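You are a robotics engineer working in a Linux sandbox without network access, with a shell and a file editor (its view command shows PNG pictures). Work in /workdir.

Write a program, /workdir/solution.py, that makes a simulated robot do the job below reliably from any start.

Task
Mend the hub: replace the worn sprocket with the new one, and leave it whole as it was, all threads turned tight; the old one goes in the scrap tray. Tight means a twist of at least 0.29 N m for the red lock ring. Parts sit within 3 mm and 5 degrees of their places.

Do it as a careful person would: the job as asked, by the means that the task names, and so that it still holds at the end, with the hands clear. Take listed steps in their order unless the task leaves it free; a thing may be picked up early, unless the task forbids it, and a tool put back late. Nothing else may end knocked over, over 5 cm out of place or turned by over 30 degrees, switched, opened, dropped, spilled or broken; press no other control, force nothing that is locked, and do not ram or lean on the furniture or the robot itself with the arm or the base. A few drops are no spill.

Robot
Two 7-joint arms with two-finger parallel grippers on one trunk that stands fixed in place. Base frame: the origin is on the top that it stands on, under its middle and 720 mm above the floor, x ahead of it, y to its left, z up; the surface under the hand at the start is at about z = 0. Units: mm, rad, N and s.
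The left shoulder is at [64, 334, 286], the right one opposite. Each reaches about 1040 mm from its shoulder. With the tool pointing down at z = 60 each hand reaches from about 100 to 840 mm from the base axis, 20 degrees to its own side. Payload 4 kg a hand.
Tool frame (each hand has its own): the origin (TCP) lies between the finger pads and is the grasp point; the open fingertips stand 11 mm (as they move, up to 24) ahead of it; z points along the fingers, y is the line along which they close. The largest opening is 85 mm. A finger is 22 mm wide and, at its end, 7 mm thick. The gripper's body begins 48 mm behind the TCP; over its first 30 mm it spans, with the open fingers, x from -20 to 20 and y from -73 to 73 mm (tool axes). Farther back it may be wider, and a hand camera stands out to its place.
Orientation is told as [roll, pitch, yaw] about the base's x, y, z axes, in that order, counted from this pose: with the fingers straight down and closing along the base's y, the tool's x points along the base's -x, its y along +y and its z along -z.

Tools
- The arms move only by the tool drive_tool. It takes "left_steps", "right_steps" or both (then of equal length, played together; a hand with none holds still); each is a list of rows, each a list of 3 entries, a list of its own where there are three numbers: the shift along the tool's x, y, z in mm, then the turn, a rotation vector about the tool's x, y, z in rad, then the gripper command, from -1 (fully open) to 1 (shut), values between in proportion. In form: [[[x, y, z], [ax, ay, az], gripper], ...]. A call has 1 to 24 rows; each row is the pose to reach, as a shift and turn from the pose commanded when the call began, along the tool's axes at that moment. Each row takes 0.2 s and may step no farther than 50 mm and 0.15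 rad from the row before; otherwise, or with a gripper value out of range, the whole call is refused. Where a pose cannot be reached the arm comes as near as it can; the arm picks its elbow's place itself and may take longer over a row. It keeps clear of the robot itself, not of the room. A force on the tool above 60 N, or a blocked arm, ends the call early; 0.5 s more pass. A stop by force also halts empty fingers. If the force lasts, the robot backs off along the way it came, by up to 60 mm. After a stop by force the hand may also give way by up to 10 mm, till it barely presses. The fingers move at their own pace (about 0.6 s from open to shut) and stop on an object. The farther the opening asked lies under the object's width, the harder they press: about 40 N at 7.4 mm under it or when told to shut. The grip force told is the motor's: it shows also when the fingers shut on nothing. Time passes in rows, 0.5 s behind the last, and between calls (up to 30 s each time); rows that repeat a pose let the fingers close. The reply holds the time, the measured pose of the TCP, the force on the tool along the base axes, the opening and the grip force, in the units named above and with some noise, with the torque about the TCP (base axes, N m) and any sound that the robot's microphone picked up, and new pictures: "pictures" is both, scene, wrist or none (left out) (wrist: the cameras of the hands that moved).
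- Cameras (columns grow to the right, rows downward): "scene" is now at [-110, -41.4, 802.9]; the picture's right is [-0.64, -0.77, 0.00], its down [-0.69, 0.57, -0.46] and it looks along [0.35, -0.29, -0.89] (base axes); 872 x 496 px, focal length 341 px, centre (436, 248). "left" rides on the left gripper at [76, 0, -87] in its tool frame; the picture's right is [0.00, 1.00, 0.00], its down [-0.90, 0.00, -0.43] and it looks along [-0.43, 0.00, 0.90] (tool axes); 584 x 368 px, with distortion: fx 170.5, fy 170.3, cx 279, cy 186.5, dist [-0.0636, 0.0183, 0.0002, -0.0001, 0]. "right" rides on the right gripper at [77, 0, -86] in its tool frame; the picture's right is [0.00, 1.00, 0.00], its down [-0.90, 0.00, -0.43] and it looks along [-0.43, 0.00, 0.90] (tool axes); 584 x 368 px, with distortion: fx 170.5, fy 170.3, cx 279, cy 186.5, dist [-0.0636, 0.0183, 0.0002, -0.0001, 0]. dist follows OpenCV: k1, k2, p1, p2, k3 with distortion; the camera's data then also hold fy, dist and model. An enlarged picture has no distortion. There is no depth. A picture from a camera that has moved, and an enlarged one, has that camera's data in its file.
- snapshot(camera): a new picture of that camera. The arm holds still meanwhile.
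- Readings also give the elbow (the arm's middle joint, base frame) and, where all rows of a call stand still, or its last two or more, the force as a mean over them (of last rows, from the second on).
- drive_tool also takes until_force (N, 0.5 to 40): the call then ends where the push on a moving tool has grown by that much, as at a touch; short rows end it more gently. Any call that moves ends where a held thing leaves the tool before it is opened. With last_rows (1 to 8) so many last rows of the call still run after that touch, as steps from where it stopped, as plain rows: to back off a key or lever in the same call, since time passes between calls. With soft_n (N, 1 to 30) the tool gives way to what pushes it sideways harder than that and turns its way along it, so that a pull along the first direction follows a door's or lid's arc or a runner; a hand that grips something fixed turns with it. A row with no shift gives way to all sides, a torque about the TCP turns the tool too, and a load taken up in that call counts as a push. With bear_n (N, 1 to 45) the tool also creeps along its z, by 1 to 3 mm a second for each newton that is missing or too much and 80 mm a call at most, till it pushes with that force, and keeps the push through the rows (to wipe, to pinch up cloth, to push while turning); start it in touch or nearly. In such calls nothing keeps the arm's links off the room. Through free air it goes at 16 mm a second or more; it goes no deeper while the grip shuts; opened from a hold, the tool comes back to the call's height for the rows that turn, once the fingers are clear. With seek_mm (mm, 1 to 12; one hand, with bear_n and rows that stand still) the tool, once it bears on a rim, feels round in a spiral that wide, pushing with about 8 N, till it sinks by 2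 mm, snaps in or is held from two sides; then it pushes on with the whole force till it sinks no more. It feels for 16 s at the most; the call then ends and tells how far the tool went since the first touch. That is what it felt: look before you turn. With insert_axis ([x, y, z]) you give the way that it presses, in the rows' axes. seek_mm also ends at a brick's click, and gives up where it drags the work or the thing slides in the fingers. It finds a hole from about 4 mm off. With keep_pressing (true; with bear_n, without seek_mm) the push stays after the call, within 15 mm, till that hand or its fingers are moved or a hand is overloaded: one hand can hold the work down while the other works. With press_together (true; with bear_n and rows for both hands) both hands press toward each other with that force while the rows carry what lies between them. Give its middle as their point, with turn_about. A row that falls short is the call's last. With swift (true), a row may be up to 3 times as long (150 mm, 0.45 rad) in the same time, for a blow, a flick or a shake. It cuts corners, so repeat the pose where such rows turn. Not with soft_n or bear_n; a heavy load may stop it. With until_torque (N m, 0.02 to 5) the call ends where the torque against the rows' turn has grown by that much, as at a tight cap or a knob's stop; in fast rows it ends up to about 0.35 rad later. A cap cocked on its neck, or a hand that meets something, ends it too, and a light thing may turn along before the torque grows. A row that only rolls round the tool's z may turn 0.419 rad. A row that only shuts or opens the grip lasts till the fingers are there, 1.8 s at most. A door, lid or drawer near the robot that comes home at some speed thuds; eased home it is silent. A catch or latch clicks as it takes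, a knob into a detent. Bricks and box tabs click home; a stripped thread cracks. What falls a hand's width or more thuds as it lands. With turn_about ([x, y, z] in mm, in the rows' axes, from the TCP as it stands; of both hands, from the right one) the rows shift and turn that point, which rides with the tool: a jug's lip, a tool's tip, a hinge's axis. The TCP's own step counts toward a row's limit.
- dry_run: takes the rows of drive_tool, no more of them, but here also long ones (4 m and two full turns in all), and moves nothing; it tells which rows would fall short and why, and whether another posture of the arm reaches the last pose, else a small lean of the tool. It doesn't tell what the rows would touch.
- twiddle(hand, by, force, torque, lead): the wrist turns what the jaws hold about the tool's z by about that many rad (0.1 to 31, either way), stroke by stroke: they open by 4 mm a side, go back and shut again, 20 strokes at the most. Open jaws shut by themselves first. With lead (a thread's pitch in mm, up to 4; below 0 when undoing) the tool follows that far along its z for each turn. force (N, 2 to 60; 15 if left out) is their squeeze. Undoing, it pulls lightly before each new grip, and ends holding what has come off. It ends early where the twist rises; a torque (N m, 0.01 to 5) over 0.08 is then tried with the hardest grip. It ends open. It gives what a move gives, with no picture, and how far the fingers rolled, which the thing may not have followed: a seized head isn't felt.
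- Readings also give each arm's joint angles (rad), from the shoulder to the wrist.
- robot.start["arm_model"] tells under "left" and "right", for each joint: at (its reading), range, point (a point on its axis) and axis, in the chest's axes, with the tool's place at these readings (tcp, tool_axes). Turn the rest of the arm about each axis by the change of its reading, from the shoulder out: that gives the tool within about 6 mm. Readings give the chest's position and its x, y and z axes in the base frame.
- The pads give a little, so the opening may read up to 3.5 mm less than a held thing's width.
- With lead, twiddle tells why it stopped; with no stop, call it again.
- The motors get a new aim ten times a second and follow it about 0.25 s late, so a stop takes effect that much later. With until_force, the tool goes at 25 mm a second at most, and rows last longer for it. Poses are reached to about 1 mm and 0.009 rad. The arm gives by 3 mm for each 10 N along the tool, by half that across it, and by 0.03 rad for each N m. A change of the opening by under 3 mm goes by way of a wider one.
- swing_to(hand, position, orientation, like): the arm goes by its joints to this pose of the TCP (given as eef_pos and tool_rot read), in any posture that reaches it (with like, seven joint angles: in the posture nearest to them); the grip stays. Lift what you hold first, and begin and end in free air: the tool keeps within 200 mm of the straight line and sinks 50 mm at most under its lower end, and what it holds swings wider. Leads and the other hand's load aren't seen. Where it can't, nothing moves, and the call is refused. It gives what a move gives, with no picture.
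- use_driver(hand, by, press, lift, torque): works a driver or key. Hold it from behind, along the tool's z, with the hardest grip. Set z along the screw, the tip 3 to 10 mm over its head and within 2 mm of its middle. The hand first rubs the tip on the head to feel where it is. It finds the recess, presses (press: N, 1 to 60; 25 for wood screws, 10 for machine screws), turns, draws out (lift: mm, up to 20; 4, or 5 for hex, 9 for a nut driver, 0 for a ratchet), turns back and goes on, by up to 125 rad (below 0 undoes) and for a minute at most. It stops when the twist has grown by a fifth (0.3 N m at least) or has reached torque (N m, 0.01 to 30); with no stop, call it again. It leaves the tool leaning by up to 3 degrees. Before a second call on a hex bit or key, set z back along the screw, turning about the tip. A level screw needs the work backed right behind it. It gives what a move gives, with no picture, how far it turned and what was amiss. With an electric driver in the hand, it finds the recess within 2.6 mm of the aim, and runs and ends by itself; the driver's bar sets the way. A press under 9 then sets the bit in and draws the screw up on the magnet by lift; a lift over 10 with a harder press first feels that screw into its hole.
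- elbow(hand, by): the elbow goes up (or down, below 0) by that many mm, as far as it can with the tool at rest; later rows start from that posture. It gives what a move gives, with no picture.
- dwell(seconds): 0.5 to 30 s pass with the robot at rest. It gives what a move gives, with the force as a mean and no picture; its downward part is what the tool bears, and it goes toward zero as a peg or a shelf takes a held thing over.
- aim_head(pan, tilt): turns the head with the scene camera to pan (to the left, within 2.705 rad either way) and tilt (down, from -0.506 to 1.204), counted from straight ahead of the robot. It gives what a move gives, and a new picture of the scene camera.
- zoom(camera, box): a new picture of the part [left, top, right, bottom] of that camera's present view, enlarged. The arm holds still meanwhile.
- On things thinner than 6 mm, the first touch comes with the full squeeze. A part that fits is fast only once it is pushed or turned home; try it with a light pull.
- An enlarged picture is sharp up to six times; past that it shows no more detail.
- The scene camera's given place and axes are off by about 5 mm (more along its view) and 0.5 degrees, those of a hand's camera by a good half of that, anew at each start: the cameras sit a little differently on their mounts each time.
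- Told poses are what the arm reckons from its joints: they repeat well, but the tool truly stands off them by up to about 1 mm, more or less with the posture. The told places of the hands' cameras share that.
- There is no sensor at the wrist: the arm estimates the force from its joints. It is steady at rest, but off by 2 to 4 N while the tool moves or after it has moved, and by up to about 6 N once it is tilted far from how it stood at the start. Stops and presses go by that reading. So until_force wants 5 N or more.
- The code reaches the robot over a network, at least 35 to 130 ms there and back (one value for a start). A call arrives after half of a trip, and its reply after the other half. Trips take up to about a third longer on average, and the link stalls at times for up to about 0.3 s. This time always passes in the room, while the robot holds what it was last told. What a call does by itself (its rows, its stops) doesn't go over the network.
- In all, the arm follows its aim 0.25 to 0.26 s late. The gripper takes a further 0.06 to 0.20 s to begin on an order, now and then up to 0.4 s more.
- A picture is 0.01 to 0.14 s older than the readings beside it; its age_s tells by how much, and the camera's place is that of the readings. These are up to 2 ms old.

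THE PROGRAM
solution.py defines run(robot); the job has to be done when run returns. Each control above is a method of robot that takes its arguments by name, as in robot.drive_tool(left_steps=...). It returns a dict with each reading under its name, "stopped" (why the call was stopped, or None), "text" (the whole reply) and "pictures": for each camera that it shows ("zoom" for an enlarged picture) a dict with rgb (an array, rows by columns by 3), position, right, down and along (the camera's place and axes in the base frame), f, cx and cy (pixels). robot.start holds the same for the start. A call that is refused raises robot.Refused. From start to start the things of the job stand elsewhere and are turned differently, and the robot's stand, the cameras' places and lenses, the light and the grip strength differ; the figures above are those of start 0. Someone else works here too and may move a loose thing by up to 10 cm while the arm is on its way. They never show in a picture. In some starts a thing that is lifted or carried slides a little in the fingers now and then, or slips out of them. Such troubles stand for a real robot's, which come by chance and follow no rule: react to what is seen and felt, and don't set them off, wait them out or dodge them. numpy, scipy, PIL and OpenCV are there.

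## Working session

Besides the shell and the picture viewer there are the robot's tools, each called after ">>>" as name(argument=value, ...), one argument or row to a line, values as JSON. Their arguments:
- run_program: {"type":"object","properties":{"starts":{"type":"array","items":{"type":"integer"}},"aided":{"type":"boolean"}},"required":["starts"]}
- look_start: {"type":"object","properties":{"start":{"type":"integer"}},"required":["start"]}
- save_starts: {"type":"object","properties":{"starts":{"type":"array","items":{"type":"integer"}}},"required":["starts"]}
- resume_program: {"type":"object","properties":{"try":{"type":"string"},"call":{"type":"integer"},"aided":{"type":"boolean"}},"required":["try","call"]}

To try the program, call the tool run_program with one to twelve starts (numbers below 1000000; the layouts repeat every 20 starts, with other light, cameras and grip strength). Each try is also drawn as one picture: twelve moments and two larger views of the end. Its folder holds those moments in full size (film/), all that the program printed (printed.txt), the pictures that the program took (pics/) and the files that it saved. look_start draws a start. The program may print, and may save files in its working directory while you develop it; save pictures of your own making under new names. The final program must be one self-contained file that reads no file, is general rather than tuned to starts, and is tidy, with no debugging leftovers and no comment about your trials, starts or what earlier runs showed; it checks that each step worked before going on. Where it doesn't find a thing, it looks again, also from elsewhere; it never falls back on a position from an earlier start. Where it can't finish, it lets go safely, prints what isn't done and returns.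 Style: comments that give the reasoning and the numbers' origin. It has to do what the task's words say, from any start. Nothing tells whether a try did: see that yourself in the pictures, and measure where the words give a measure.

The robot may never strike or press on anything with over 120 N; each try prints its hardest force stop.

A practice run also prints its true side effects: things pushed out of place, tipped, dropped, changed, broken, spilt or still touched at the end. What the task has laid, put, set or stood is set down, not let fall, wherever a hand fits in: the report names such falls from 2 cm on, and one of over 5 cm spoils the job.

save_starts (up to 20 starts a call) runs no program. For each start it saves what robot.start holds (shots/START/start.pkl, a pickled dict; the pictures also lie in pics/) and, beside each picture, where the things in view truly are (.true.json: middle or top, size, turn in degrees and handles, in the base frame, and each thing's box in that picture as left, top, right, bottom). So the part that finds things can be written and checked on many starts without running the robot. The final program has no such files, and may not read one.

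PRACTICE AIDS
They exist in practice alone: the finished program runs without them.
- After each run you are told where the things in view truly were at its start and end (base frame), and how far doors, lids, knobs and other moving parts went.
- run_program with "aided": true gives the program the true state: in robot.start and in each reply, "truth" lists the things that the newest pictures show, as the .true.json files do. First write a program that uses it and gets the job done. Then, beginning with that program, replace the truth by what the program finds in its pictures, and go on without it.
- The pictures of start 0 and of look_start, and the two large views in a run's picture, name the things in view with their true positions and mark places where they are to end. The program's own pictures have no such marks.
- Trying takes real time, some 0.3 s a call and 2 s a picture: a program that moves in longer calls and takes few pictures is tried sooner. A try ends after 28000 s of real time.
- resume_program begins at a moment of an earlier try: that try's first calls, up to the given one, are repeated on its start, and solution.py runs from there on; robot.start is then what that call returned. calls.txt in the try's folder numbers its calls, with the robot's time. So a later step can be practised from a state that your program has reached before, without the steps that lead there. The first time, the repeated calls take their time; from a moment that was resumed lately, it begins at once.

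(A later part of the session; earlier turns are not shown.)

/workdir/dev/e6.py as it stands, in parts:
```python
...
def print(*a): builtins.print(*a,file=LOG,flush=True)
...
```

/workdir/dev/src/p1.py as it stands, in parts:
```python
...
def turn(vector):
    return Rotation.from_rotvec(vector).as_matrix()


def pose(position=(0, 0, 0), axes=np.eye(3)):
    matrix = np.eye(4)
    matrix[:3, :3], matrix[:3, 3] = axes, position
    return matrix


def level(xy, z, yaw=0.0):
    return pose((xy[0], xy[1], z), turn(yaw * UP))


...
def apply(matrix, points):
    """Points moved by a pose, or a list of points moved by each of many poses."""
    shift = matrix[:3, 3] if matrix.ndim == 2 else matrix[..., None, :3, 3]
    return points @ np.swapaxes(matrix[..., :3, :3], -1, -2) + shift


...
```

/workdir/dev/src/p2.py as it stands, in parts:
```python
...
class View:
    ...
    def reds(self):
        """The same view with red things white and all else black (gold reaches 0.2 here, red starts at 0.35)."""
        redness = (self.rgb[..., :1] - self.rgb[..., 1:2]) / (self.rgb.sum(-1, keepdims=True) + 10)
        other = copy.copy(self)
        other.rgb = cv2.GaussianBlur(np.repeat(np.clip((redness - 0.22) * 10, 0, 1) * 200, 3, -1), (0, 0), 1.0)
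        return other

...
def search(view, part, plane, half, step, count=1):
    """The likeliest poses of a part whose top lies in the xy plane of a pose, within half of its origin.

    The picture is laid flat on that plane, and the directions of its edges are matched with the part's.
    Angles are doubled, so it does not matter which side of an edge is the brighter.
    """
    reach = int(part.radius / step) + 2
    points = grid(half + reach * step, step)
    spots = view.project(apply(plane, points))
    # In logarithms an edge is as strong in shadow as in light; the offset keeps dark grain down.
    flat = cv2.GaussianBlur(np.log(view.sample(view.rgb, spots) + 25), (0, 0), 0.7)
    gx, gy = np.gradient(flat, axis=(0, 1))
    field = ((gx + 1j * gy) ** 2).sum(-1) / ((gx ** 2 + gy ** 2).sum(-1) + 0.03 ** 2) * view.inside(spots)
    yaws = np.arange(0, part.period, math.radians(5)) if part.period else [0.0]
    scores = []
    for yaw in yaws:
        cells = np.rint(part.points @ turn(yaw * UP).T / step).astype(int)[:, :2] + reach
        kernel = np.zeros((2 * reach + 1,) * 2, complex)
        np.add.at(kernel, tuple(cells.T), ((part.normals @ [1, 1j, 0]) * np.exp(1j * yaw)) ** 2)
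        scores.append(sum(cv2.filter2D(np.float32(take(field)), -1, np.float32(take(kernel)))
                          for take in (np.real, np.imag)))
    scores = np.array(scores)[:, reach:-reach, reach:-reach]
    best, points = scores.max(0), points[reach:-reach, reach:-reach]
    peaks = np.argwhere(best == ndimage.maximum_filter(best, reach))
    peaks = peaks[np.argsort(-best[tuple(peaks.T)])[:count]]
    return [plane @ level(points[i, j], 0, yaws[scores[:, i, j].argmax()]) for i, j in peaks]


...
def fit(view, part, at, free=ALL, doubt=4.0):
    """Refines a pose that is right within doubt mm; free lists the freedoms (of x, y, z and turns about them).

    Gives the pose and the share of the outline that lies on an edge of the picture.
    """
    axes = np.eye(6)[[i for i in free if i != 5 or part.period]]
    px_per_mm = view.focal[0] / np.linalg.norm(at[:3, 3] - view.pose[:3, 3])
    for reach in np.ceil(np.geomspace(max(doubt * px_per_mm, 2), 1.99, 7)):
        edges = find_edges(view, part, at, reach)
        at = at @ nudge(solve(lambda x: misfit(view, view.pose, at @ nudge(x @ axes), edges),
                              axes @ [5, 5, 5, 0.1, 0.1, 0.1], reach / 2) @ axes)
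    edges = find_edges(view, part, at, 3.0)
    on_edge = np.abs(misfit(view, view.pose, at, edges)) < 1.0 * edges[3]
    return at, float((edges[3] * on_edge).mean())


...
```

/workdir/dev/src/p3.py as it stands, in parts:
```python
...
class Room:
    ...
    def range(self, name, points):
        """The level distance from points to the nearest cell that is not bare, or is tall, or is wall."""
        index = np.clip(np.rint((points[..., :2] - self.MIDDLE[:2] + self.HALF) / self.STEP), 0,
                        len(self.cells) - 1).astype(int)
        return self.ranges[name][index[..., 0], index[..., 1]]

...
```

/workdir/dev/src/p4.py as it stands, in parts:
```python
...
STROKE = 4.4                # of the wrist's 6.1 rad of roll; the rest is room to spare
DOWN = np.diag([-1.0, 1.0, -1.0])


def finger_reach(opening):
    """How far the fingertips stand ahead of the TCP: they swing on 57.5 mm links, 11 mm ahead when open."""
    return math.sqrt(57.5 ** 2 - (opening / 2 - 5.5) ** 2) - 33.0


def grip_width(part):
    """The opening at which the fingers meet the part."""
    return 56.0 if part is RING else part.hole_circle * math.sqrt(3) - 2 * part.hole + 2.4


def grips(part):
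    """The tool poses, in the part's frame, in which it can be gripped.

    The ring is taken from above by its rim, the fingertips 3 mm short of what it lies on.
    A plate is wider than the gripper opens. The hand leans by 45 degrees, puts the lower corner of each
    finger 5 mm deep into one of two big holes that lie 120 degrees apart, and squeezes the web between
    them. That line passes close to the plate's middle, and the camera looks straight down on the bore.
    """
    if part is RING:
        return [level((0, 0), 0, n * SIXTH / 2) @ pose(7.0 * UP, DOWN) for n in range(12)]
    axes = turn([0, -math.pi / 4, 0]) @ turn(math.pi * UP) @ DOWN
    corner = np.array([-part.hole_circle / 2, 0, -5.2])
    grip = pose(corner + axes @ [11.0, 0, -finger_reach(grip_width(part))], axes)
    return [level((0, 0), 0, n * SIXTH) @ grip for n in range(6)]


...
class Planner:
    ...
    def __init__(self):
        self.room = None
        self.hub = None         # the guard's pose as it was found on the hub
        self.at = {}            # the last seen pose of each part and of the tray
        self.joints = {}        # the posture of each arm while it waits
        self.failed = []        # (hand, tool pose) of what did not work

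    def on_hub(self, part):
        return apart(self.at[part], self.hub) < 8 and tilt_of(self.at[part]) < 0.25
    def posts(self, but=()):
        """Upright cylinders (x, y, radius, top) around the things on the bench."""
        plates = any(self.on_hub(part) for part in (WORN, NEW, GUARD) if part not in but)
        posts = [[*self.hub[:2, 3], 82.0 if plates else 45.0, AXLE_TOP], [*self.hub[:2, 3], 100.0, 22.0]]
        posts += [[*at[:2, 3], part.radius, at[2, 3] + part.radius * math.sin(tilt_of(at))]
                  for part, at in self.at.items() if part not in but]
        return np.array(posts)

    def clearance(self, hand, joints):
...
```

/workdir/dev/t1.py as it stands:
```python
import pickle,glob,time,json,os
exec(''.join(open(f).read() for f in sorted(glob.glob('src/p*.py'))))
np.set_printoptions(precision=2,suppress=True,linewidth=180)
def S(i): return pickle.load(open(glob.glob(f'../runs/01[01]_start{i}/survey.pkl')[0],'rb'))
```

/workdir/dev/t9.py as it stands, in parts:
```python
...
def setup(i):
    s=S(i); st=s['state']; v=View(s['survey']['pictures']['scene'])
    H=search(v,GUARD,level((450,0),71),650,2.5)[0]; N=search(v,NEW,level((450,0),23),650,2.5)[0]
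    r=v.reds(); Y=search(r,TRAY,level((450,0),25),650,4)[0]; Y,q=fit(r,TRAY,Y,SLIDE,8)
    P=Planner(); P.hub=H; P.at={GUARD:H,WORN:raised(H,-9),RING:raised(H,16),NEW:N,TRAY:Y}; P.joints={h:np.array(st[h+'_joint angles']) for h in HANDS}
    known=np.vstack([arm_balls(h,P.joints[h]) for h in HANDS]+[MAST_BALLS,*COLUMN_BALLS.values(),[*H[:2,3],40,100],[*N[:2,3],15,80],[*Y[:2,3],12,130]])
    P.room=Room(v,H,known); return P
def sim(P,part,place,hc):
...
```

View /tmp/a.png

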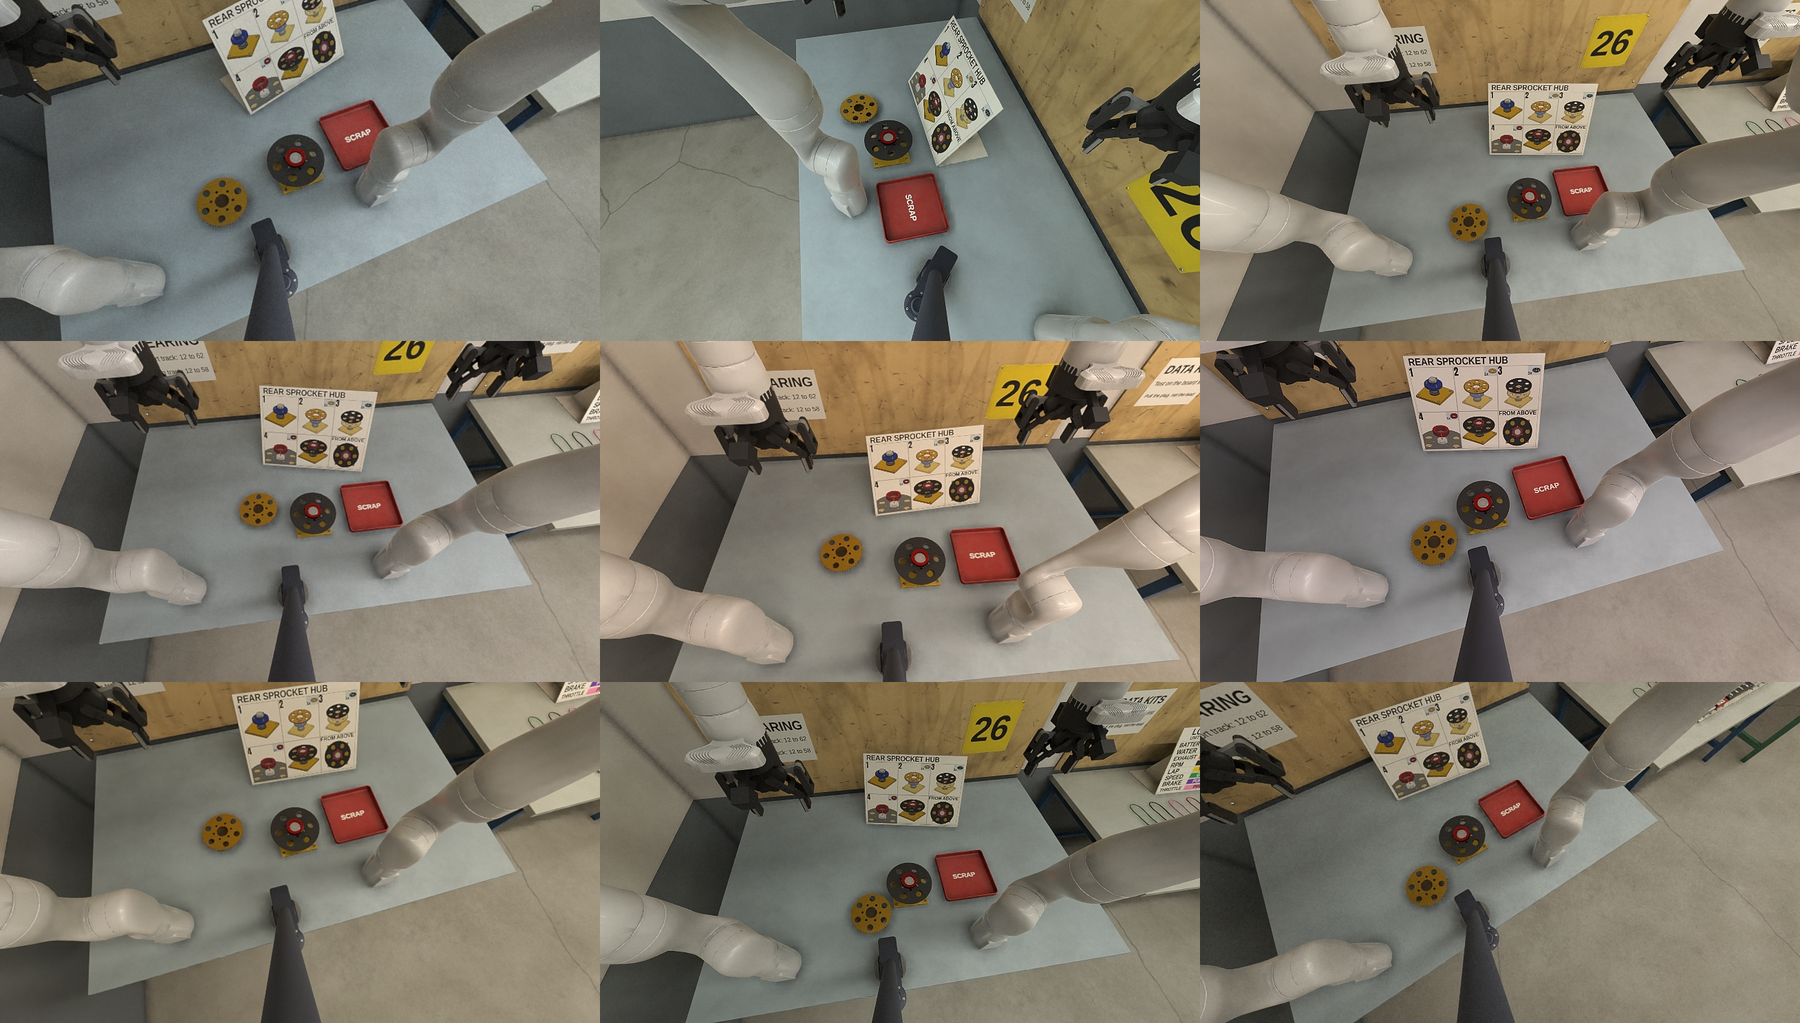

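```bash
cd /workdir/dev; cat > t11.py <<'EOF'
from t9 import *
import t9,t1,t2
def mkgrips(lean):
    def g(part):
        if part is RING:
            return [level((0, 0), 0, n * SIXTH / 2) @ pose(7.0 * UP, DOWN) for n in range(12)]
        axes = turn([0, -math.radians(lean), 0]) @ turn(math.pi * UP) @ DOWN
        corner = np.array([-part.hole_circle / 2, 0, -5.2])
        grip = pose(corner + axes @ [11.0, 0, -finger_reach(grip_width(part))], axes)
        return [level((0, 0), 0, n * SIXTH) @ grip for n in range(6)]
    return g
Ps={i:setup(i) for i in range(20,40)}
for lean in map(float,sys.argv[1:]):
  t1.grips=mkgrips(lean); print('lean',lean, t1.grips(GUARD)[0][:3,2])
  for i in (22,25,32,34,35,38,39,20,28,24,27,37):
    P=copy.deepcopy(Ps[i]); P.at={k:Ps[i].at[k].copy() for k in Ps[i].at}; hc={h:0 for h in HANDS}; out=[]
    for part,place in((RING,'bench'),(GUARD,'bench'),(WORN,'tray'),(NEW,'hub'),(GUARD,'hub'),(RING,'hub')):
        t,hand=sim(P,part,place,hc); out.append(t); hc={h:0.3*(h!=hand) for h in HANDS}
    print(i,' | '.join(out[:-1]),flush=True)
EOF
python3 t11.py 35 30 25
```

```text
lean 35.0 [ 0.57  0.   -0.82]
22 lo L 0.0+ j0.45 c63 @231 | ch L-150>-140 0.0+ j0.32 c44 @371 | wo R150>140 -0.5+ j0.32 c46 | ne R-135>-90 -1.0- j0.36 c62 | ch L-140>-150 -0.5+ j0.71 c44
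25 lo L 0.0+ j0.08 c55 @385 | ch L-135>-40 -0.5+ j0.43 c69 @458 | wo R45>100 -1.0+ j0.26 c45 | ne L-95>-135 -0.5+ j0.43 c69 | ch L-40>-135 -0.5+ j0.43 c69
32 lo L 0.0+ j0.42 c67 @224 | ch L-150>-140 0.0- j0.35 c45 @371 | wo L-90>-80 0.5+ j0.26 c24 | ne L-165>-150 0.0- j0.39 c40 | ch L-140>-150 -0.5+ j0.69 c45
34 lo L 0.0+ j0.51 c46 @212 | ch L-150>-140 -0.5+ j0.44 c54 @415 | wo L-150>-60 -1.0+ j0.23 c23 | ne L-125>-150 0.0- j0.47 c52 | ch L-140>-150 -0.5+ j0.44 c54
35 lo L 0.0+ j0.52 c46 @206 | ch L90>80 0.5+ j0.27 c70 @500 | wo R150>140 -0.5+ j0.44 c31 | ne R45>-90 -0.5- j0.39 c57 | ch L80>90 0.5+ j0.27 c70
38 lo L -0.5+ j0.39 c79 @226 | ch L-150>-160 -0.5+ j0.44 c57 @347 | wo L-150>-80 0.5- j0.33 c20 | ne L135>-150 -0.5+ j0.38 c52 | ch L-160>-150 -0.5+ j0.44 c57
39 lo L 0.0+ j0.53 c40 @221 | ch L-150>-120 0.0+ j0.51 c50 @443 | wo R150>120 -0.5+ j0.34 c32 | ne R5>-90 -0.5- j0.39 c74 | ch L-120>-150 0.0+ j0.51 c50
20 lo L 0.0+ j0.46 c116 @222 | ch L-150>-160 -0.5+ j0.52 c70 @321 | wo R150>140 -0.5+ j0.44 c46 | ne R170>150 0.0+ j0.32 c74 | ch R140>150 0.0+ j0.34 c53
28 lo L 0.0+ j0.43 c117 @219 | ch L-150>-160 -0.5+ j0.52 c70 @346 | wo R150>140 -0.5+ j0.44 c46 | ne R-175>150 0.0- j0.39 c73 | ch L-160>-150 -0.5+ j0.52 c70
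24 lo R 0.0+ j0.55 c60 @210 | ch R-30>60 -0.5- j0.39 c70 @354 | wo L30>-20 0.0+ j0.48 c46 | ne R25>-30 0.0+ j0.35 c70 | ch R60>-30 -0.5- j0.39 c70
27 lo L 0.0+ j0.44 c109 @210 | ch L-120>-120 0.0+ j0.34 c70 @253 | wo L0>40 0.0+ j0.27 c46 | ne L-80>-60 0.0+ j0.32 c79 | ch L-60>-60 0.0+ j0.32 c70
37 lo L 0.0+ j0.41 c74 @208 | ch L-60>-60 0.0+ j0.46 c70 @217 | wo L-60>-100 0.0- j0.32 c46 | ne L-90>-120 0.0+ j0.35 c79 | ch L-60>-60 0.0+ j0.46 c70
lean 30.0 [ 0.5   0.   -0.87]
22 lo L 0.0+ j0.45 c63 @231 | ch L-150>-140 0.0+ j0.35 c66 @371 | wo L150>-140 0.0+ j0.38 c44 | ne L165>150 -0.5+ j0.45 c58 | ch L-140>-150 0.0+ j0.35 c66
25 lo L 0.0+ j0.08 c55 @385 | ch L-135>-60 -0.5+ j0.37 c75 @458 | wo R45>80 -0.5+ j0.27 c49 | ne L-95>-135 -0.5+ j0.45 c75 | ch L-60>-135 -0.5+ j0.37 c75
32 lo L 0.0+ j0.42 c67 @224 | ch L-150>-140 0.0+ j0.33 c57 @371 | wo L-90>-80 0.5+ j0.34 c42 | ne L-165>-150 0.0- j0.34 c59 | ch L-140>-150 0.0+ j0.33 c57
34 lo L 0.0+ j0.51 c46 @212 | ch L-150>-120 0.0+ j0.42 c76 @423 | wo L-90>-80 0.5+ j0.26 c41 | ne L-125>-150 0.0+ j0.39 c73 | ch L-120>-150 0.0+ j0.42 c76
35 lo L 0.0+ j0.52 c46 @206 | ch L150>140 -0.5+ j0.34 c56 @286 | wo R150>140 -0.5+ j0.38 c53 | ne R105>150 0.0+ j0.38 c50 | ch R140>150 0.0+ j0.39 c56
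38 lo L -0.5+ j0.39 c79 @226 | ch L-150>-160 -0.5+ j0.46 c73 @347 | wo L-150>-80 0.5+ j0.30 c38 | ne L135>150 -0.5+ j0.39 c45 | ch L-160>-150 -0.5+ j0.46 c73
39 lo L 0.0+ j0.53 c40 @221 | ch L30>40 0.0+ j0.41 c53 @443 | wo R150>120 0.0- j0.29 c50 | ne R-175>-150 -0.5+ j0.36 c60 | ch R-20>-30 0.0+ j0.28 c48
20 lo L 0.0+ j0.46 c116 @222 | ch L-150>-160 -0.5+ j0.55 c77 @321 | wo L-150>-160 0.0+ j0.30 c36 | ne L170>150 -0.5+ j0.49 c78 | ch L80>90 0.5+ j0.41 c75
28 lo L 0.0+ j0.43 c117 @219 | ch L-150>-160 -0.5+ j0.55 c77 @346 | wo L150>-140 -0.5+ j0.47 c47 | ne L-175>-150 0.0- j0.38 c78 | ch L-160>-150 -0.5+ j0.55 c77
24 lo R 0.0+ j0.55 c60 @210 | ch R-30>60 -0.5+ j0.34 c77 @354 | wo R-90>-80 0.5+ j0.34 c42 | ne R-35>-30 0.0+ j0.58 c61 | ch R60>-30 -0.5+ j0.34 c77
27 lo L 0.0+ j0.44 c109 @210 | ch L-120>-120 0.0+ j0.46 c77 @253 | wo L180>180 -0.5+ j0.33 c48 | ne L-80>-120 0.0+ j0.74 c78 | ch L-120>-120 0.0+ j0.46 c77
37 lo L 0.0+ j0.41 c74 @208 | ch L-60>-60 0.0+ j0.43 c77 @217 | wo L-60>-100 0.0- j0.31 c53 | ne L-90>-120 0.0+ j0.36 c78 | ch L-60>-60 0.0+ j0.43 c77
lean 25.0 [ 0.42  0.   -0.91]
22 lo L 0.0+ j0.45 c63 @231 | ch L-150>-140 0.0+ j0.40 c78 @371 | wo L-90>-100 0.5+ j0.36 c57 | ne L165>150 -0.5+ j0.49 c77 | ch L-140>-150 0.0+ j0.40 c78
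25 lo L 0.0+ j0.08 c55 @385 | ch L-135>-60 -0.5+ j0.45 c75 @458 | wo R45>80 -1.0+ j0.35 c54 | ne L-95>-135 -0.5+ j0.44 c69 | ch L-60>-135 -0.5+ j0.45 c75
32 lo L 0.0+ j0.42 c67 @224 | ch L-150>-140 0.0+ j0.37 c78 @371 | wo L-90>-100 0.5+ j0.37 c57 | ne L135>150 -0.5+ j0.43 c59 | ch L-140>-150 0.0+ j0.37 c78
34 lo L 0.0+ j0.51 c46 @212 | ch L-150>-140 0.0+ j0.32 c67 @423 | wo L-90>-80 0.5+ j0.33 c59 | ne L55>30 0.0+ j0.47 c77 | ch L-140>-150 0.0+ j0.32 c67
35 lo L 0.0+ j0.52 c46 @206 | ch L150>140 -0.5+ j0.26 c55 @286 | wo L-90>-80 0.5+ j0.31 c59 | ne L-135>-150 0.0+ j0.36 c67 | ch R140>150 0.0+ j0.42 c55
38 lo L -0.5+ j0.39 c79 @226 | ch L-150>-160 -0.5+ j0.45 c83 @347 | wo L-150>-80 0.5+ j0.32 c56 | ne L135>150 -0.5+ j0.40 c53 | ch L-160>-150 -0.5+ j0.45 c83
39 lo L 0.0+ j0.53 c40 @221 | ch L30>40 0.0+ j0.35 c71 @443 | wo L-90>-80 0.5+ j0.32 c59 | ne L65>30 0.0+ j0.41 c73 | ch L40>30 0.0+ j0.35 c71
20 lo L 0.0+ j0.46 c116 @222 | ch L90>100 0.5+ j0.45 c77 @321 | wo L-90>-80 0.5+ j0.30 c58 | ne L170>150 -0.5+ j0.52 c77 | ch L100>90 0.5+ j0.45 c77
28 lo L 0.0+ j0.43 c117 @219 | ch L-150>-140 0.0+ j0.32 c83 @346 | wo L-90>-100 0.5+ j0.33 c59 | ne L-175>-150 -0.5+ j0.35 c77 | ch L100>90 0.5+ j0.44 c75
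24 lo R 0.0+ j0.55 c60 @210 | ch R-30>60 0.0+ j0.30 c81 @354 | wo R-90>-100 0.5+ j0.40 c58 | ne R-35>-30 0.0+ j0.60 c75 | ch R60>-30 -0.5+ j0.41 c81
27 lo L 0.0+ j0.44 c109 @210 | ch L-120>-120 0.0+ j0.57 c83 @253 | wo L180>180 -0.5+ j0.46 c59 | ne L-80>-120 0.0+ j0.70 c77 | ch L-120>-120 0.0+ j0.57 c83
37 lo L 0.0+ j0.41 c74 @208 | ch L-60>-60 0.0+ j0.44 c83 @217 | wo L-120>-160 0.0+ j0.34 c55 | ne L-90>-120 0.0+ j0.36 c77 | ch L-60>-60 0.0+ j0.44 c83
```

```bash
cd /workdir; ls runs; f=$(ls -d runs/009_start* | head -1); cut -c1-190 $f/log.txt
```

```text
002_start2
003_start15
004_start15
005_start15
006_start15
007_start15
008_start12
008_start4
008_start5
008_start6
009_start1
009_start10
009_start11
009_start16
009_start6
009_start7
010_start20
010_start21
010_start22
010_start23
010_start24
010_start25
010_start26
010_start27
010_start28
010_start29
011_start30
011_start31
011_start32
011_start33
011_start34
011_start35
011_start36
011_start37
011_start38
011_start39
swing [ 0.44 -0.14  0.5   1.42  0.07  1.84 -3.06] [ 0.34  0.71  0.    1.18  0.    1.26 -0.  ] [0.333, 0.705, -0.003, 1.178, 0.002, 1.255, -0.003] 9.8
gripped #12 t=19.2 left [600.1, 139.7, 92.9] [0.0, -0.009, 0.604] F [-0.1, 0.1, 0.9] T [-0.54, -0.28, 0.02] w 55.6 18.3
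break #13 t=20.5 left [600.0, 139.7, 92.9] [0.0, -0.003, 0.628] F [0.5, -2.2, 0.7] T [0.0, -0.18, -0.25] w 55.6 18.4
break #14 t=21.5 left [600.0, 139.7, 92.9] [0.0, -0.005, 0.66] F [1.5, -2.8, 0.5] T [-0.19, -0.07, -0.26] w 55.6 18.1
break #15 t=22.6 left [599.9, 139.7, 92.9] [0.0, -0.004, 0.695] F [1.9, -2.9, 0.0] T [-0.43, -0.17, -0.06] w 55.6 17.4
break #16 t=23.6 left [599.9, 139.7, 92.9] [-0.002, -0.003, 0.728] F [2.8, -3.7, -0.2] T [0.05, 0.17, -0.09] w 55.6 18.4
 #17 t=27.6 left [600.0, 139.2, 94.1] [0.002, -0.004, -1.278] F [0.7, -1.4, -0.9] T [-0.37, -0.36, -0.11] w 55.6 16.9
[0.859, 1.056, 1.133, 1.349, -0.955, 1.314, -1.571]
gripped #23 t=37.7 left [600.6, 140.2, 94.7] [0.009, 0.007, 0.601] F [0.3, 0.0, 3.3] T [0.03, 0.37, -0.06] w 55.6 17.7
 #24 t=41.9 left [600.3, 138.9, 95.5] [-0.002, -0.003, -1.277] F [-4.6, 0.5, 1.7] T [-0.26, 0.1, -0.06] w 55.6 18.2
[0.866, 1.07, 1.164, 1.344, -0.979, 1.34, -1.56]
gripped #30 t=51.0 left [599.9, 139.9, 95.9] [-0.002, -0.007, 0.602] F [1.5, 0.4, 0.7] T [-0.24, 0.24, -0.12] w 55.2 18.1
 #31 t=55.1 left [600.0, 139.8, 97.2] [0.002, -0.002, -1.276] F [0.9, -1.7, 0.3] T [-0.27, 0.12, -0.07] w 54.3 12.8
[0.867, 1.066, 1.164, 1.349, -0.976, 1.335, -1.562]
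gripped #37 t=64.5 left [599.6, 139.5, 96.9] [-0.001, 0.004, 0.607] F [0.1, 1.8, 3.1] T [-0.38, 0.06, -0.25] w 56.0 20.3
 #38 t=68.6 left [600.1, 139.6, 98.1] [0.002, 0.0, -1.272] F [2.6, -1.1, 2.1] T [0.01, 0.02, 0.04] w 56.0 20.7
[0.866, 1.063, 1.162, 1.346, -0.969, 1.335, -1.569]
gripped #44 t=77.7 left [600.0, 139.8, 98.7] [-0.002, 0.0, 0.604] F [-0.3, 1.9, 1.7] T [-0.45, 0.2, 0.01] w 54.9 17.5
 #45 t=82.3 left [600.1, 139.8, 99.6] [0.002, -0.003, -1.272] F [2.6, -1.8, -0.2] T [-0.27, 0.2, -0.02] w 54.9 13.9
[0.866, 1.061, 1.162, 1.346, -0.97, 1.34, -1.567]
pull #46 t=83.4 left [600.1, 139.8, 99.6] [0.0, -0.003, -1.274] F [4.2, -1.9, -5.2] T [-0.37, 0.14, -0.08] w 54.9 13.6
gripped #53 t=93.1 left [599.4, 139.8, 99.0] [-0.005, -0.002, 0.606] F [0.7, 0.9, -0.4] T [-0.21, -0.06, -0.2] w 55.6 17.5
 #54 t=97.2 left [599.6, 140.1, 100.0] [0.004, -0.001, -1.277] F [0.5, 1.4, -1.4] T [-0.27, 0.16, -0.03] w 55.6 17.9
[0.867, 1.059, 1.162, 1.347, -0.967, 1.335, -1.564]
pull #55 t=98.3 left [599.4, 140.1, 102.8] [0.004, -0.002, -1.281] F [-0.5, 1.7, 0.0] T [-0.4, -0.07, -0.12] w 55.6 17.9
     off red lock ring [600.0, 140.0, 119.0] -109.0 0
  STOP drive_tool stopped in row 6 (left hand): the force on the tool changed by as much as was asked; the commanded pose now lies on the row's line, as far along as the tool got
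ring down #63 t=108.1 left [430.1, 310.1, 23.0] [0.002, 0.0, 2.798] F [0.7, 0.9, 2.4] T [-0.21, 0.16, -0.02] w 55.2 17.6
      red lock ring [430.0, 310.0, 8.0] 121.0 0
swing [-0.43  0.39 -0.63  1.94  0.29  0.9  -0.01] [-0.06  0.6   0.    1.93 -1.35  0.71  2.24] [-0.079, 0.602, -0.023, 1.932, -1.332, 0.7, 2.227] 7.5
in #75 t=123.9 left [583.8, 167.1, 83.5] [0.003, 0.786, 2.095] F [0.9, 3.6, 0.3] T [-0.16, 0.12, -0.26] w 80.3 0.1
shut #76 t=125.7 left [584.7, 166.6, 85.5] [0.001, 0.789, 2.094] F [-0.6, 1.7, 3.3] T [-0.04, 0.06, -0.27] w 72.0 23.0
up #79 t=129.1 left [584.4, 167.4, 129.0] [0.009, 0.787, 2.101] F [0.7, 2.7, -0.7] T [-0.21, 0.08, -0.4] w 72.0 22.2
     up black chain guard [599.0, 141.0, 110.0] 180.0 1
over #83 t=132.3 left [605.4, 374.4, 130.3] [0.0, 0.782, 2.449] F [0.7, 1.0, 0.5] T [0.1, 0.12, -0.2] w 72.0 23.0
     over black chain guard [629.0, 355.0, 111.0] -160.0 0
down #86 t=136.7 left [607.1, 374.6, 23.8] [0.002, 0.787, 2.438] F [0.1, 1.7, 2.8] T [0.29, 0.17, -0.33] w 72.0 22.6
     down black chain guard [630.0, 355.0, 5.0] -161.0 0
     left black chain guard [630.0, 355.0, 5.0] -160.0 0
in #102 t=149.2 left [585.2, 165.3, 75.7] [-0.011, 0.787, 2.084] F [2.2, 1.9, -0.3] T [-0.16, 0.47, -0.31] w 77.2 0.0
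shut #103 t=151.1 left [585.3, 165.3, 77.2] [-0.007, 0.787, 2.086] F [1.5, 2.4, 2.9] T [-0.2, 0.23, -0.44] w 68.0 22.7
up #106 t=155.0 left [585.2, 166.4, 129.8] [0.002, 0.782, 2.093] F [-0.6, 1.7, -2.0] T [-0.15, -0.08, -0.35] w 68.0 22.3
     up worn sprocket [600.0, 141.0, 111.0] 180.0 3
over #110 t=159.2 left [384.1, 133.9, 131.8] [0.0, 0.787, 1.049] F [0.4, 4.1, 0.1] T [-0.24, 0.07, 0.19] w 68.0 22.3
     over worn sprocket [370.0, 109.0, 113.0] 120.0 3
down #113 t=163.4 left [384.9, 135.6, 24.2] [-0.005, 0.784, 1.045] F [0.2, 5.1, 0.4] T [-0.6, 0.24, 0.38] w 68.0 23.0
     down worn sprocket [370.0, 111.0, 6.0] 120.0 0
     left worn sprocket [370.0, 111.0, 6.0] 120.0 0
      new sprocket [789.0, 250.0, 21.0] -158.0 0
      new sprocket [789.0, 250.0, 21.0] -158.0 0
in #138 t=181.0 left [764.7, 268.1, 36.0] [0.0, 0.787, 2.484] F [-0.2, 1.3, -0.2] T [-0.02, -0.01, -0.25] w 77.6 0.0
shut #139 t=182.3 left [765.7, 268.0, 38.3] [0.002, 0.791, 2.482] F [-1.1, 0.9, 3.0] T [-0.04, 0.17, -0.23] w 68.0 23.0
up #142 t=188.1 left [765.1, 267.9, 130.4] [-0.007, 0.78, 2.466] F [-0.7, 1.7, -1.0] T [0.05, -0.1, -0.22] w 68.0 22.5
     up new sprocket [788.0, 250.0, 112.0] -159.0 1
over #146 t=191.4 left [585.4, 164.0, 131.5] [0.0, 0.794, 2.1] F [-0.3, 3.1, -0.6] T [0.0, 0.3, -0.26] w 68.0 22.4
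     over new sprocket [600.0, 139.0, 114.0] -180.0 0
     hover new sprocket [600.0, 140.0, 91.0] 179.0 0
down #154 t=199.2 left [585.4, 165.2, 77.8] [0.0, 0.785, 2.096] F [2.1, 0.7, 1.5] T [-0.28, 0.27, -0.29] w 68.0 23.5
     down new sprocket [600.0, 140.0, 60.0] 180.0 0
     left new sprocket [600.0, 140.0, 60.0] -180.0 0
      black chain guard [630.0, 355.0, 5.0] -160.0 0
in #170 t=212.4 left [606.5, 374.6, 21.5] [0.004, 0.782, 2.448] F [-0.7, 0.7, 0.8] T [0.16, 0.12, -0.24] w 82.4 0.0
shut #171 t=214.2 left [606.9, 374.7, 23.5] [-0.005, 0.782, 2.443] F [-1.1, 1.7, 3.1] T [0.0, 0.0, -0.14] w 72.0 22.9
up #175 t=221.2 left [605.8, 374.6, 129.0] [0.004, 0.789, 2.442] F [-1.0, 0.7, -1.4] T [-0.01, -0.03, -0.33] w 72.0 22.7
     up black chain guard [629.0, 355.0, 110.0] -160.0 1
over #179 t=224.4 left [585.3, 165.8, 129.7] [0.004, 0.78, 2.101] F [-0.3, 3.8, -0.5] T [-0.27, 0.03, -0.19] w 72.0 22.7
     over black chain guard [600.0, 140.0, 109.0] -180.0 3
     hover black chain guard [599.0, 141.0, 97.0] 180.0 3
down #187 t=232.7 left [585.3, 166.4, 85.5] [-0.003, 0.791, 2.094] F [0.1, 3.0, 3.6] T [-0.29, 0.18, -0.27] w 72.0 22.4
     down black chain guard [600.0, 140.0, 67.0] -180.0 0
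     left black chain guard [600.0, 140.0, 67.0] -180.0 0
swing [-0.1   0.62 -0.07  1.94 -1.35  0.66  2.25] [0.05 0.36 0.   1.99 0.   0.79 0.28] [0.065, 0.358, 0.028, 1.991, -0.021, 0.798, 0.316] 6.5
      red lock ring [430.0, 310.0, 8.0] 121.0 0
ring #205 t=252.1 left [430.3, 309.5, 22.9] [-0.001, 0.009, 2.798] F [-0.3, 1.7, 0.9] T [-0.43, 0.03, 0.03] w 55.2 18.0
      red lock ring [600.0, 139.0, 110.0] -115.0 1
  STOP drive_tool stopped in row 8 (left hand): the force on the tool changed by as much as was asked; the commanded pose now lies on the row's line, as far along as the tool got
on thread #220 t=266.8 left [599.8, 140.2, 99.7] [-0.002, -0.002, -1.281] F [0.3, 1.5, 0.9] T [-0.21, -0.02, 0.1] w 54.9 17.5
      red lock ring [600.0, 140.0, 85.0] -115.0 0
in #222 t=271.1 left [599.3, 139.4, 98.6] [0.0, 0.002, 0.6] F [-1.9, 0.1, -0.2] T [-0.37, 0.23, 0.05] w 54.9 14.2
      red lock ring [600.0, 140.0, 84.0] -8.0 0
gripped #229 t=282.3 left [599.8, 140.4, 98.1] [0.003, 0.0, -1.274] F [-0.1, 1.0, 1.1] T [-0.27, 0.11, 0.06] w 55.6 6.9
in #230 t=286.5 left [600.2, 139.9, 97.7] [0.0, -0.005, 0.605] F [0.3, -0.4, 0.0] T [-0.29, 0.22, 0.05] w 54.0 4.1
      red lock ring [600.0, 140.0, 83.0] 110.0 0
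gripped #237 t=295.9 left [599.8, 140.6, 97.7] [0.0, 0.0, -1.276] F [0.9, 0.1, 0.6] T [-0.19, 0.15, -0.02] w 56.0 7.0
in #238 t=300.2 left [600.3, 140.2, 96.9] [0.002, -0.003, 0.608] F [-0.5, 0.9, 0.6] T [-0.3, 0.14, -0.03] w 54.0 2.8
      red lock ring [600.0, 140.0, 82.0] -130.0 0
gripped #245 t=309.3 left [599.6, 141.0, 95.7] [0.003, 0.005, -1.287] F [-0.5, 2.7, 0.7] T [-0.23, 0.03, -0.19] w 56.0 6.8
in #246 t=313.4 left [600.8, 140.4, 95.6] [0.001, -0.005, 0.599] F [1.6, 0.5, 1.0] T [-0.4, 0.08, -0.16] w 54.0 3.1
      red lock ring [600.0, 140.0, 81.0] -11.0 0
gripped #253 t=322.4 left [600.1, 139.8, 96.4] [-0.003, 0.0, -1.279] F [1.1, 2.5, -0.7] T [-0.51, 0.22, -0.09] w 56.0 6.8
in #254 t=326.8 left [599.9, 139.8, 95.5] [-0.002, 0.002, 0.6] F [0.6, -0.8, 1.0] T [-0.03, 0.23, -0.09] w 54.0 3.3
      red lock ring [600.0, 140.0, 80.0] 110.0 0
gripped #261 t=336.1 left [599.8, 140.3, 93.6] [-0.004, 0.0, -1.276] F [1.6, 0.0, 0.1] T [-0.18, 0.39, 0.01] w 56.0 7.2
in #262 t=340.4 left [601.4, 140.9, 93.6] [-0.002, -0.003, 0.604] F [2.5, 0.2, 0.0] T [-0.18, 0.21, -0.06] w 55.6 5.5
      red lock ring [600.0, 140.0, 79.0] -123.0 0
gripped #269 t=349.5 left [599.9, 140.0, 93.2] [-0.005, 0.005, -1.272] F [-0.9, 2.2, 0.3] T [-0.5, 0.32, 0.06] w 55.2 4.1
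  STOP drive_tool stopped in row 7 (left hand): the torque grew by the amount asked; the commanded pose is now the measured one
in #270 t=353.2 left [600.2, 139.8, 91.1] [0.002, -0.002, 3.07] F [0.3, 1.6, -1.0] T [-0.31, 0.17, -0.25] w 55.6 5.7
      red lock ring [600.0, 140.0, 79.0] -131.0 0
dwell #272 t=355.0 left [600.3, 139.8, 91.1] [0.0, -0.003, 3.07] F [1.1, 1.7, -1.1] T [-0.31, 0.08, -0.21] w 55.6 5.0
open #274 t=357.6 left [600.3, 139.7, 91.1] [0.0, -0.003, 3.07] F [0.0, 1.0, 0.2] T [-0.35, 0.11, -0.1] w 66.0 0.1
regrip #277 t=362.2 left [600.3, 139.9, 91.1] [0.0, -0.005, -2.709] F [1.6, 0.8, 0.5] T [-0.35, 0.23, 0.01] w 55.6 22.5
tighten #278 t=363.1 left [600.3, 139.9, 91.1] [0.0, -0.005, -2.709] F [1.8, 0.9, 0.7] T [-0.28, 0.15, 0.14] w 55.6 22.5
      red lock ring [600.0, 140.0, 79.0] -131.0 0
tighten #280 t=364.1 left [600.3, 139.9, 91.1] [0.0, -0.005, -2.711] F [1.8, -0.2, 0.8] T [-0.08, 0.2, 0.35] w 55.6 22.5
      red lock ring [600.0, 140.0, 79.0] -131.0 0
tighten #282 t=365.0 left [600.2, 139.9, 91.0] [0.0, -0.004, -2.719] F [1.2, -0.1, 0.5] T [-0.17, 0.12, 0.59] w 55.6 22.7
      red lock ring [600.0, 140.0, 79.0] -132.0 0
tighten #284 t=366.0 left [600.3, 139.9, 91.0] [0.0, -0.003, -2.728] F [1.2, -0.4, 0.9] T [-0.21, 0.02, 0.72] w 55.6 22.1
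      red lock ring [600.0, 140.0, 79.0] -132.0 0
tighten #286 t=367.0 left [600.3, 139.9, 91.0] [0.0, -0.004, -2.737] F [1.1, 0.0, 0.8] T [-0.17, 0.22, 0.58] w 55.6 22.1
      red lock ring [600.0, 140.0, 79.0] -133.0 0
tighten #288 t=368.0 left [600.3, 139.9, 91.0] [0.0, -0.003, -2.751] F [0.9, 0.3, 1.1] T [-0.29, 0.37, 0.71] w 55.6 22.3
      red lock ring [600.0, 140.0, 79.0] -133.0 0
tighten #290 t=368.9 left [600.3, 139.9, 91.0] [0.0, -0.004, -2.758] F [1.1, 0.2, 0.1] T [-0.37, 0.15, 0.62] w 55.6 22.2
      red lock ring [600.0, 140.0, 79.0] -134.0 0
tighten #292 t=369.9 left [600.3, 139.9, 91.0] [0.0, -0.004, -2.763] F [0.6, 0.9, 0.6] T [-0.47, 0.36, 0.73] w 55.6 22.7
      red lock ring [600.0, 140.0, 79.0] -134.0 0
tighten #294 t=370.9 left [600.3, 139.9, 91.0] [0.0, -0.004, -2.775] F [0.9, 0.6, 0.3] T [-0.21, 0.18, 0.77] w 55.6 22.7
      red lock ring [600.0, 140.0, 79.0] -135.0 0
tighten #296 t=371.9 left [600.3, 139.9, 91.0] [0.0, -0.003, -2.786] F [0.5, 0.9, 0.1] T [-0.39, 0.15, 0.87] w 55.6 22.2
      red lock ring [600.0, 140.0, 79.0] -135.0 0
```

```bash
cd /workdir/dev; python3 - <<'EOF'
import re
def sub(f,a,b):
    s=open(f).read(); assert s.count(a)==1,(f,a,s.count(a)); open(f,'w').write(s.replace(a,b))
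# p3: map origin movable
sub('src/p3.py','''        index = np.clip(np.rint((points[..., :2] - self.MIDDLE[:2] + self.HALF) / self.STEP), 0,
                        len(self.cells) - 1).astype(int)
''','''        index = np.rint((points[..., :2] - self.cells[0, 0, :2]) / self.STEP)
        index = np.clip(index, 0, len(self.cells) - 1).astype(int)
''')
# p4: lean
sub('src/p4.py','''DOWN = np.diag([-1.0, 1.0, -1.0])
''','''LEAN = math.radians(30)     # enough for a finger's corner to enter a hole; more is often out of reach
DEPTH = 5.2                 # of that corner under a plate's top: through the sheet and a little more
DOWN = np.diag([-1.0, 1.0, -1.0])
''')
sub('src/p4.py','''    """The opening at which the fingers meet the part."""
    return 56.0 if part is RING else part.hole_circle * math.sqrt(3) - 2 * part.hole + 2.4
''','''    """The opening that is read when the fingers hold the part."""
    return 55.0 if part is RING else part.hole_circle * math.sqrt(3) - 2 * part.hole
''')
sub('src/p4.py','''The hand leans by 45 degrees, puts the lower corner of each
    finger 5 mm deep into one''','''The hand leans, puts the lower corner of each
    finger into one''')
sub('src/p4.py','''    axes = turn([0, -math.pi / 4, 0]) @ turn(math.pi * UP) @ DOWN
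    corner = np.array([-part.hole_circle / 2, 0, -5.2])
''','''    axes = turn([0, -LEAN, 0]) @ turn(math.pi * UP) @ DOWN
    # The finger's section with the plate's top reaches farther ahead of the corner than behind it.
    corner = np.array([-part.hole_circle / 2 - 0.8 * DEPTH / math.tan(2 * LEAN), 0, -DEPTH])
''')
sub('src/p4.py','''        self.failed = []        # (hand, tool pose) of what did not work
''','''        self.failed = []        # (hand, tool pose) of what did not work
        self.bumps = []         # (x, y, radius, top) of what was felt where the bench seemed bare
''')
sub('src/p4.py','''        return np.array(posts)
''','''        return np.array(posts + self.bumps)
''')
# p2: reds inside search / fit
sub('src/p2.py','''    reach = int(part.radius / step) + 2
''','''    view = view.reds() if part in (RING, TRAY) and step >= 2 else view
    reach = int(part.radius / step) + 2
''')
sub('src/p2.py','''    axes = np.eye(6)[[i for i in free if i != 5 or part.period]]
''','''    view = view.reds() if part is TRAY else view
    axes = np.eye(6)[[i for i in free if i != 5 or part.period]]
''')
EOF
cat > /tmp/g.py <<'EOF'
from t1 import *
g=grips(GUARD)[0]; print(g)
for w in (72,82):
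  r=finger_reach(w); print(w,[apply(g,np.array([[x,0,r]]))[0] for x in (-11,11)])
print(apply(g,np.array([[76,0,-87.]])))
EOF
PYTHONPATH=. python3 /tmp/g.py; grep -n "Refused\|dry_run" -r ../runs/00[2-8]*/printed.txt | head -5; grep -h "fall short" -r ../runs/00*/printed.txt | head -3 | cut -c1-900
```

```text
../runs/002_start2/printed.txt:3:['Refused', '__class__', '__delattr__', '__dict__', '__dir__', '__doc__', '__eq__', '__firstlineno__', '__format__', '__ge__', '__getattr__', '__getattribute__', '__getstate__', '__gt__', '__hash__', '__init__', '__init_subclass__', '__le__', '__lt__', '__module__', '__ne__', '__new__', '__reduce__', '__reduce_ex__', '__repr__', '__setattr__', '__sizeof__', '__static_attributes__', '__str__', '__subclasshook__', '__weakref__', '_answer', '_n', 'start']
../runs/004_start15/printed.txt:18:    raise Refused(got["refused"])
../runs/004_start15/printed.txt:19:Refused: it found no way there; nothing moved
{'stopped': None, 'text': 'left hand would fall short: row 2, 3 (row 2: joint 6, 7 at its end (1 is at the shoulder); short by 19.0 mm and 0.681 rad; no clear posture reaches the last pose from here; it does with the tool turned by [-0.017, -0.227, -0.122] rad about the base axes)', 'left hand would fall short': 'row 2, 3 (row 2: joint 6, 7 at its end (1 is at the shoulder); short by 19.0 mm and 0.681 rad; no clear posture reaches the last pose from here; it does with the tool turned by [-0.017, -0.227, -0.122] rad about the base axes)', 'pictures': {}}
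{'stopped': None, 'text': 'right hand would fall short: row 2, 3 (row 2: the arm would meet the other arm; short by 8.0 mm and 0.157 rad; another posture of the arm reaches the last pose)', 'right hand would fall short': 'row 2, 3 (row 2: the arm would meet the other arm; short by 8.0 mm and 0.157 rad; another posture of the arm reaches the last pose)', 'pictures': {}}
{'stopped': None, 'text': 'right hand would fall short: row 2, 3 (row 2: joint 4, 7 at its end (1 is at the shoulder); short by 21.0 mm and 2.164 rad; no clear posture reaches the last pose from here; it does with the tool turned by [-0.314, -0.192, -0.367] rad about the base axes)', 'right hand would fall short': 'row 2, 3 (row 2: joint 4, 7 at its end (1 is at the shoulder); short by 21.0 mm and 2.164 rad; no clear posture reaches the last pose from here; it does with the tool turned by [-0.314, -0.192, -0.367] rad about the base axes)', 'pictures': {}}Traceback (most recent call last):
  File "/tmp/g.py", line 1, in <module>
    from t1 import *
  File "/workdir/dev/t1.py", line 2, in <module>
    exec(''.join(open(f).read() for f in sorted(glob.glob('src/p*.py'))))
    ~~~~^^^^^^^^^^^^^^^^^^^^^^^^^^^^^^^^^^^^^^^^^^^^^^^^^^^^^^^^^^^^^^^^^
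  File "<string>", line 11, in <module>
ModuleNotFoundError: No module named 'cv2'
```

```bash
cd /workdir/dev; cp /tmp/g.py g.py; python3 g.py
```

```text
[[  0.87  -0.     0.5  -28.75]
 [ -0.    -1.     0.    -0.  ]
 [  0.5   -0.    -0.87  13.94]
 [  0.     0.     0.     1.  ]]
72 [array([-30.4,   0. ,  -5.2]), array([-11.35,  -0.  ,   5.8 ])]
82 [array([-32.16,   0.  ,  -2.16]), array([-13.11,  -0.  ,   8.84])]
[[ -6.43  -0.   127.28]]
```

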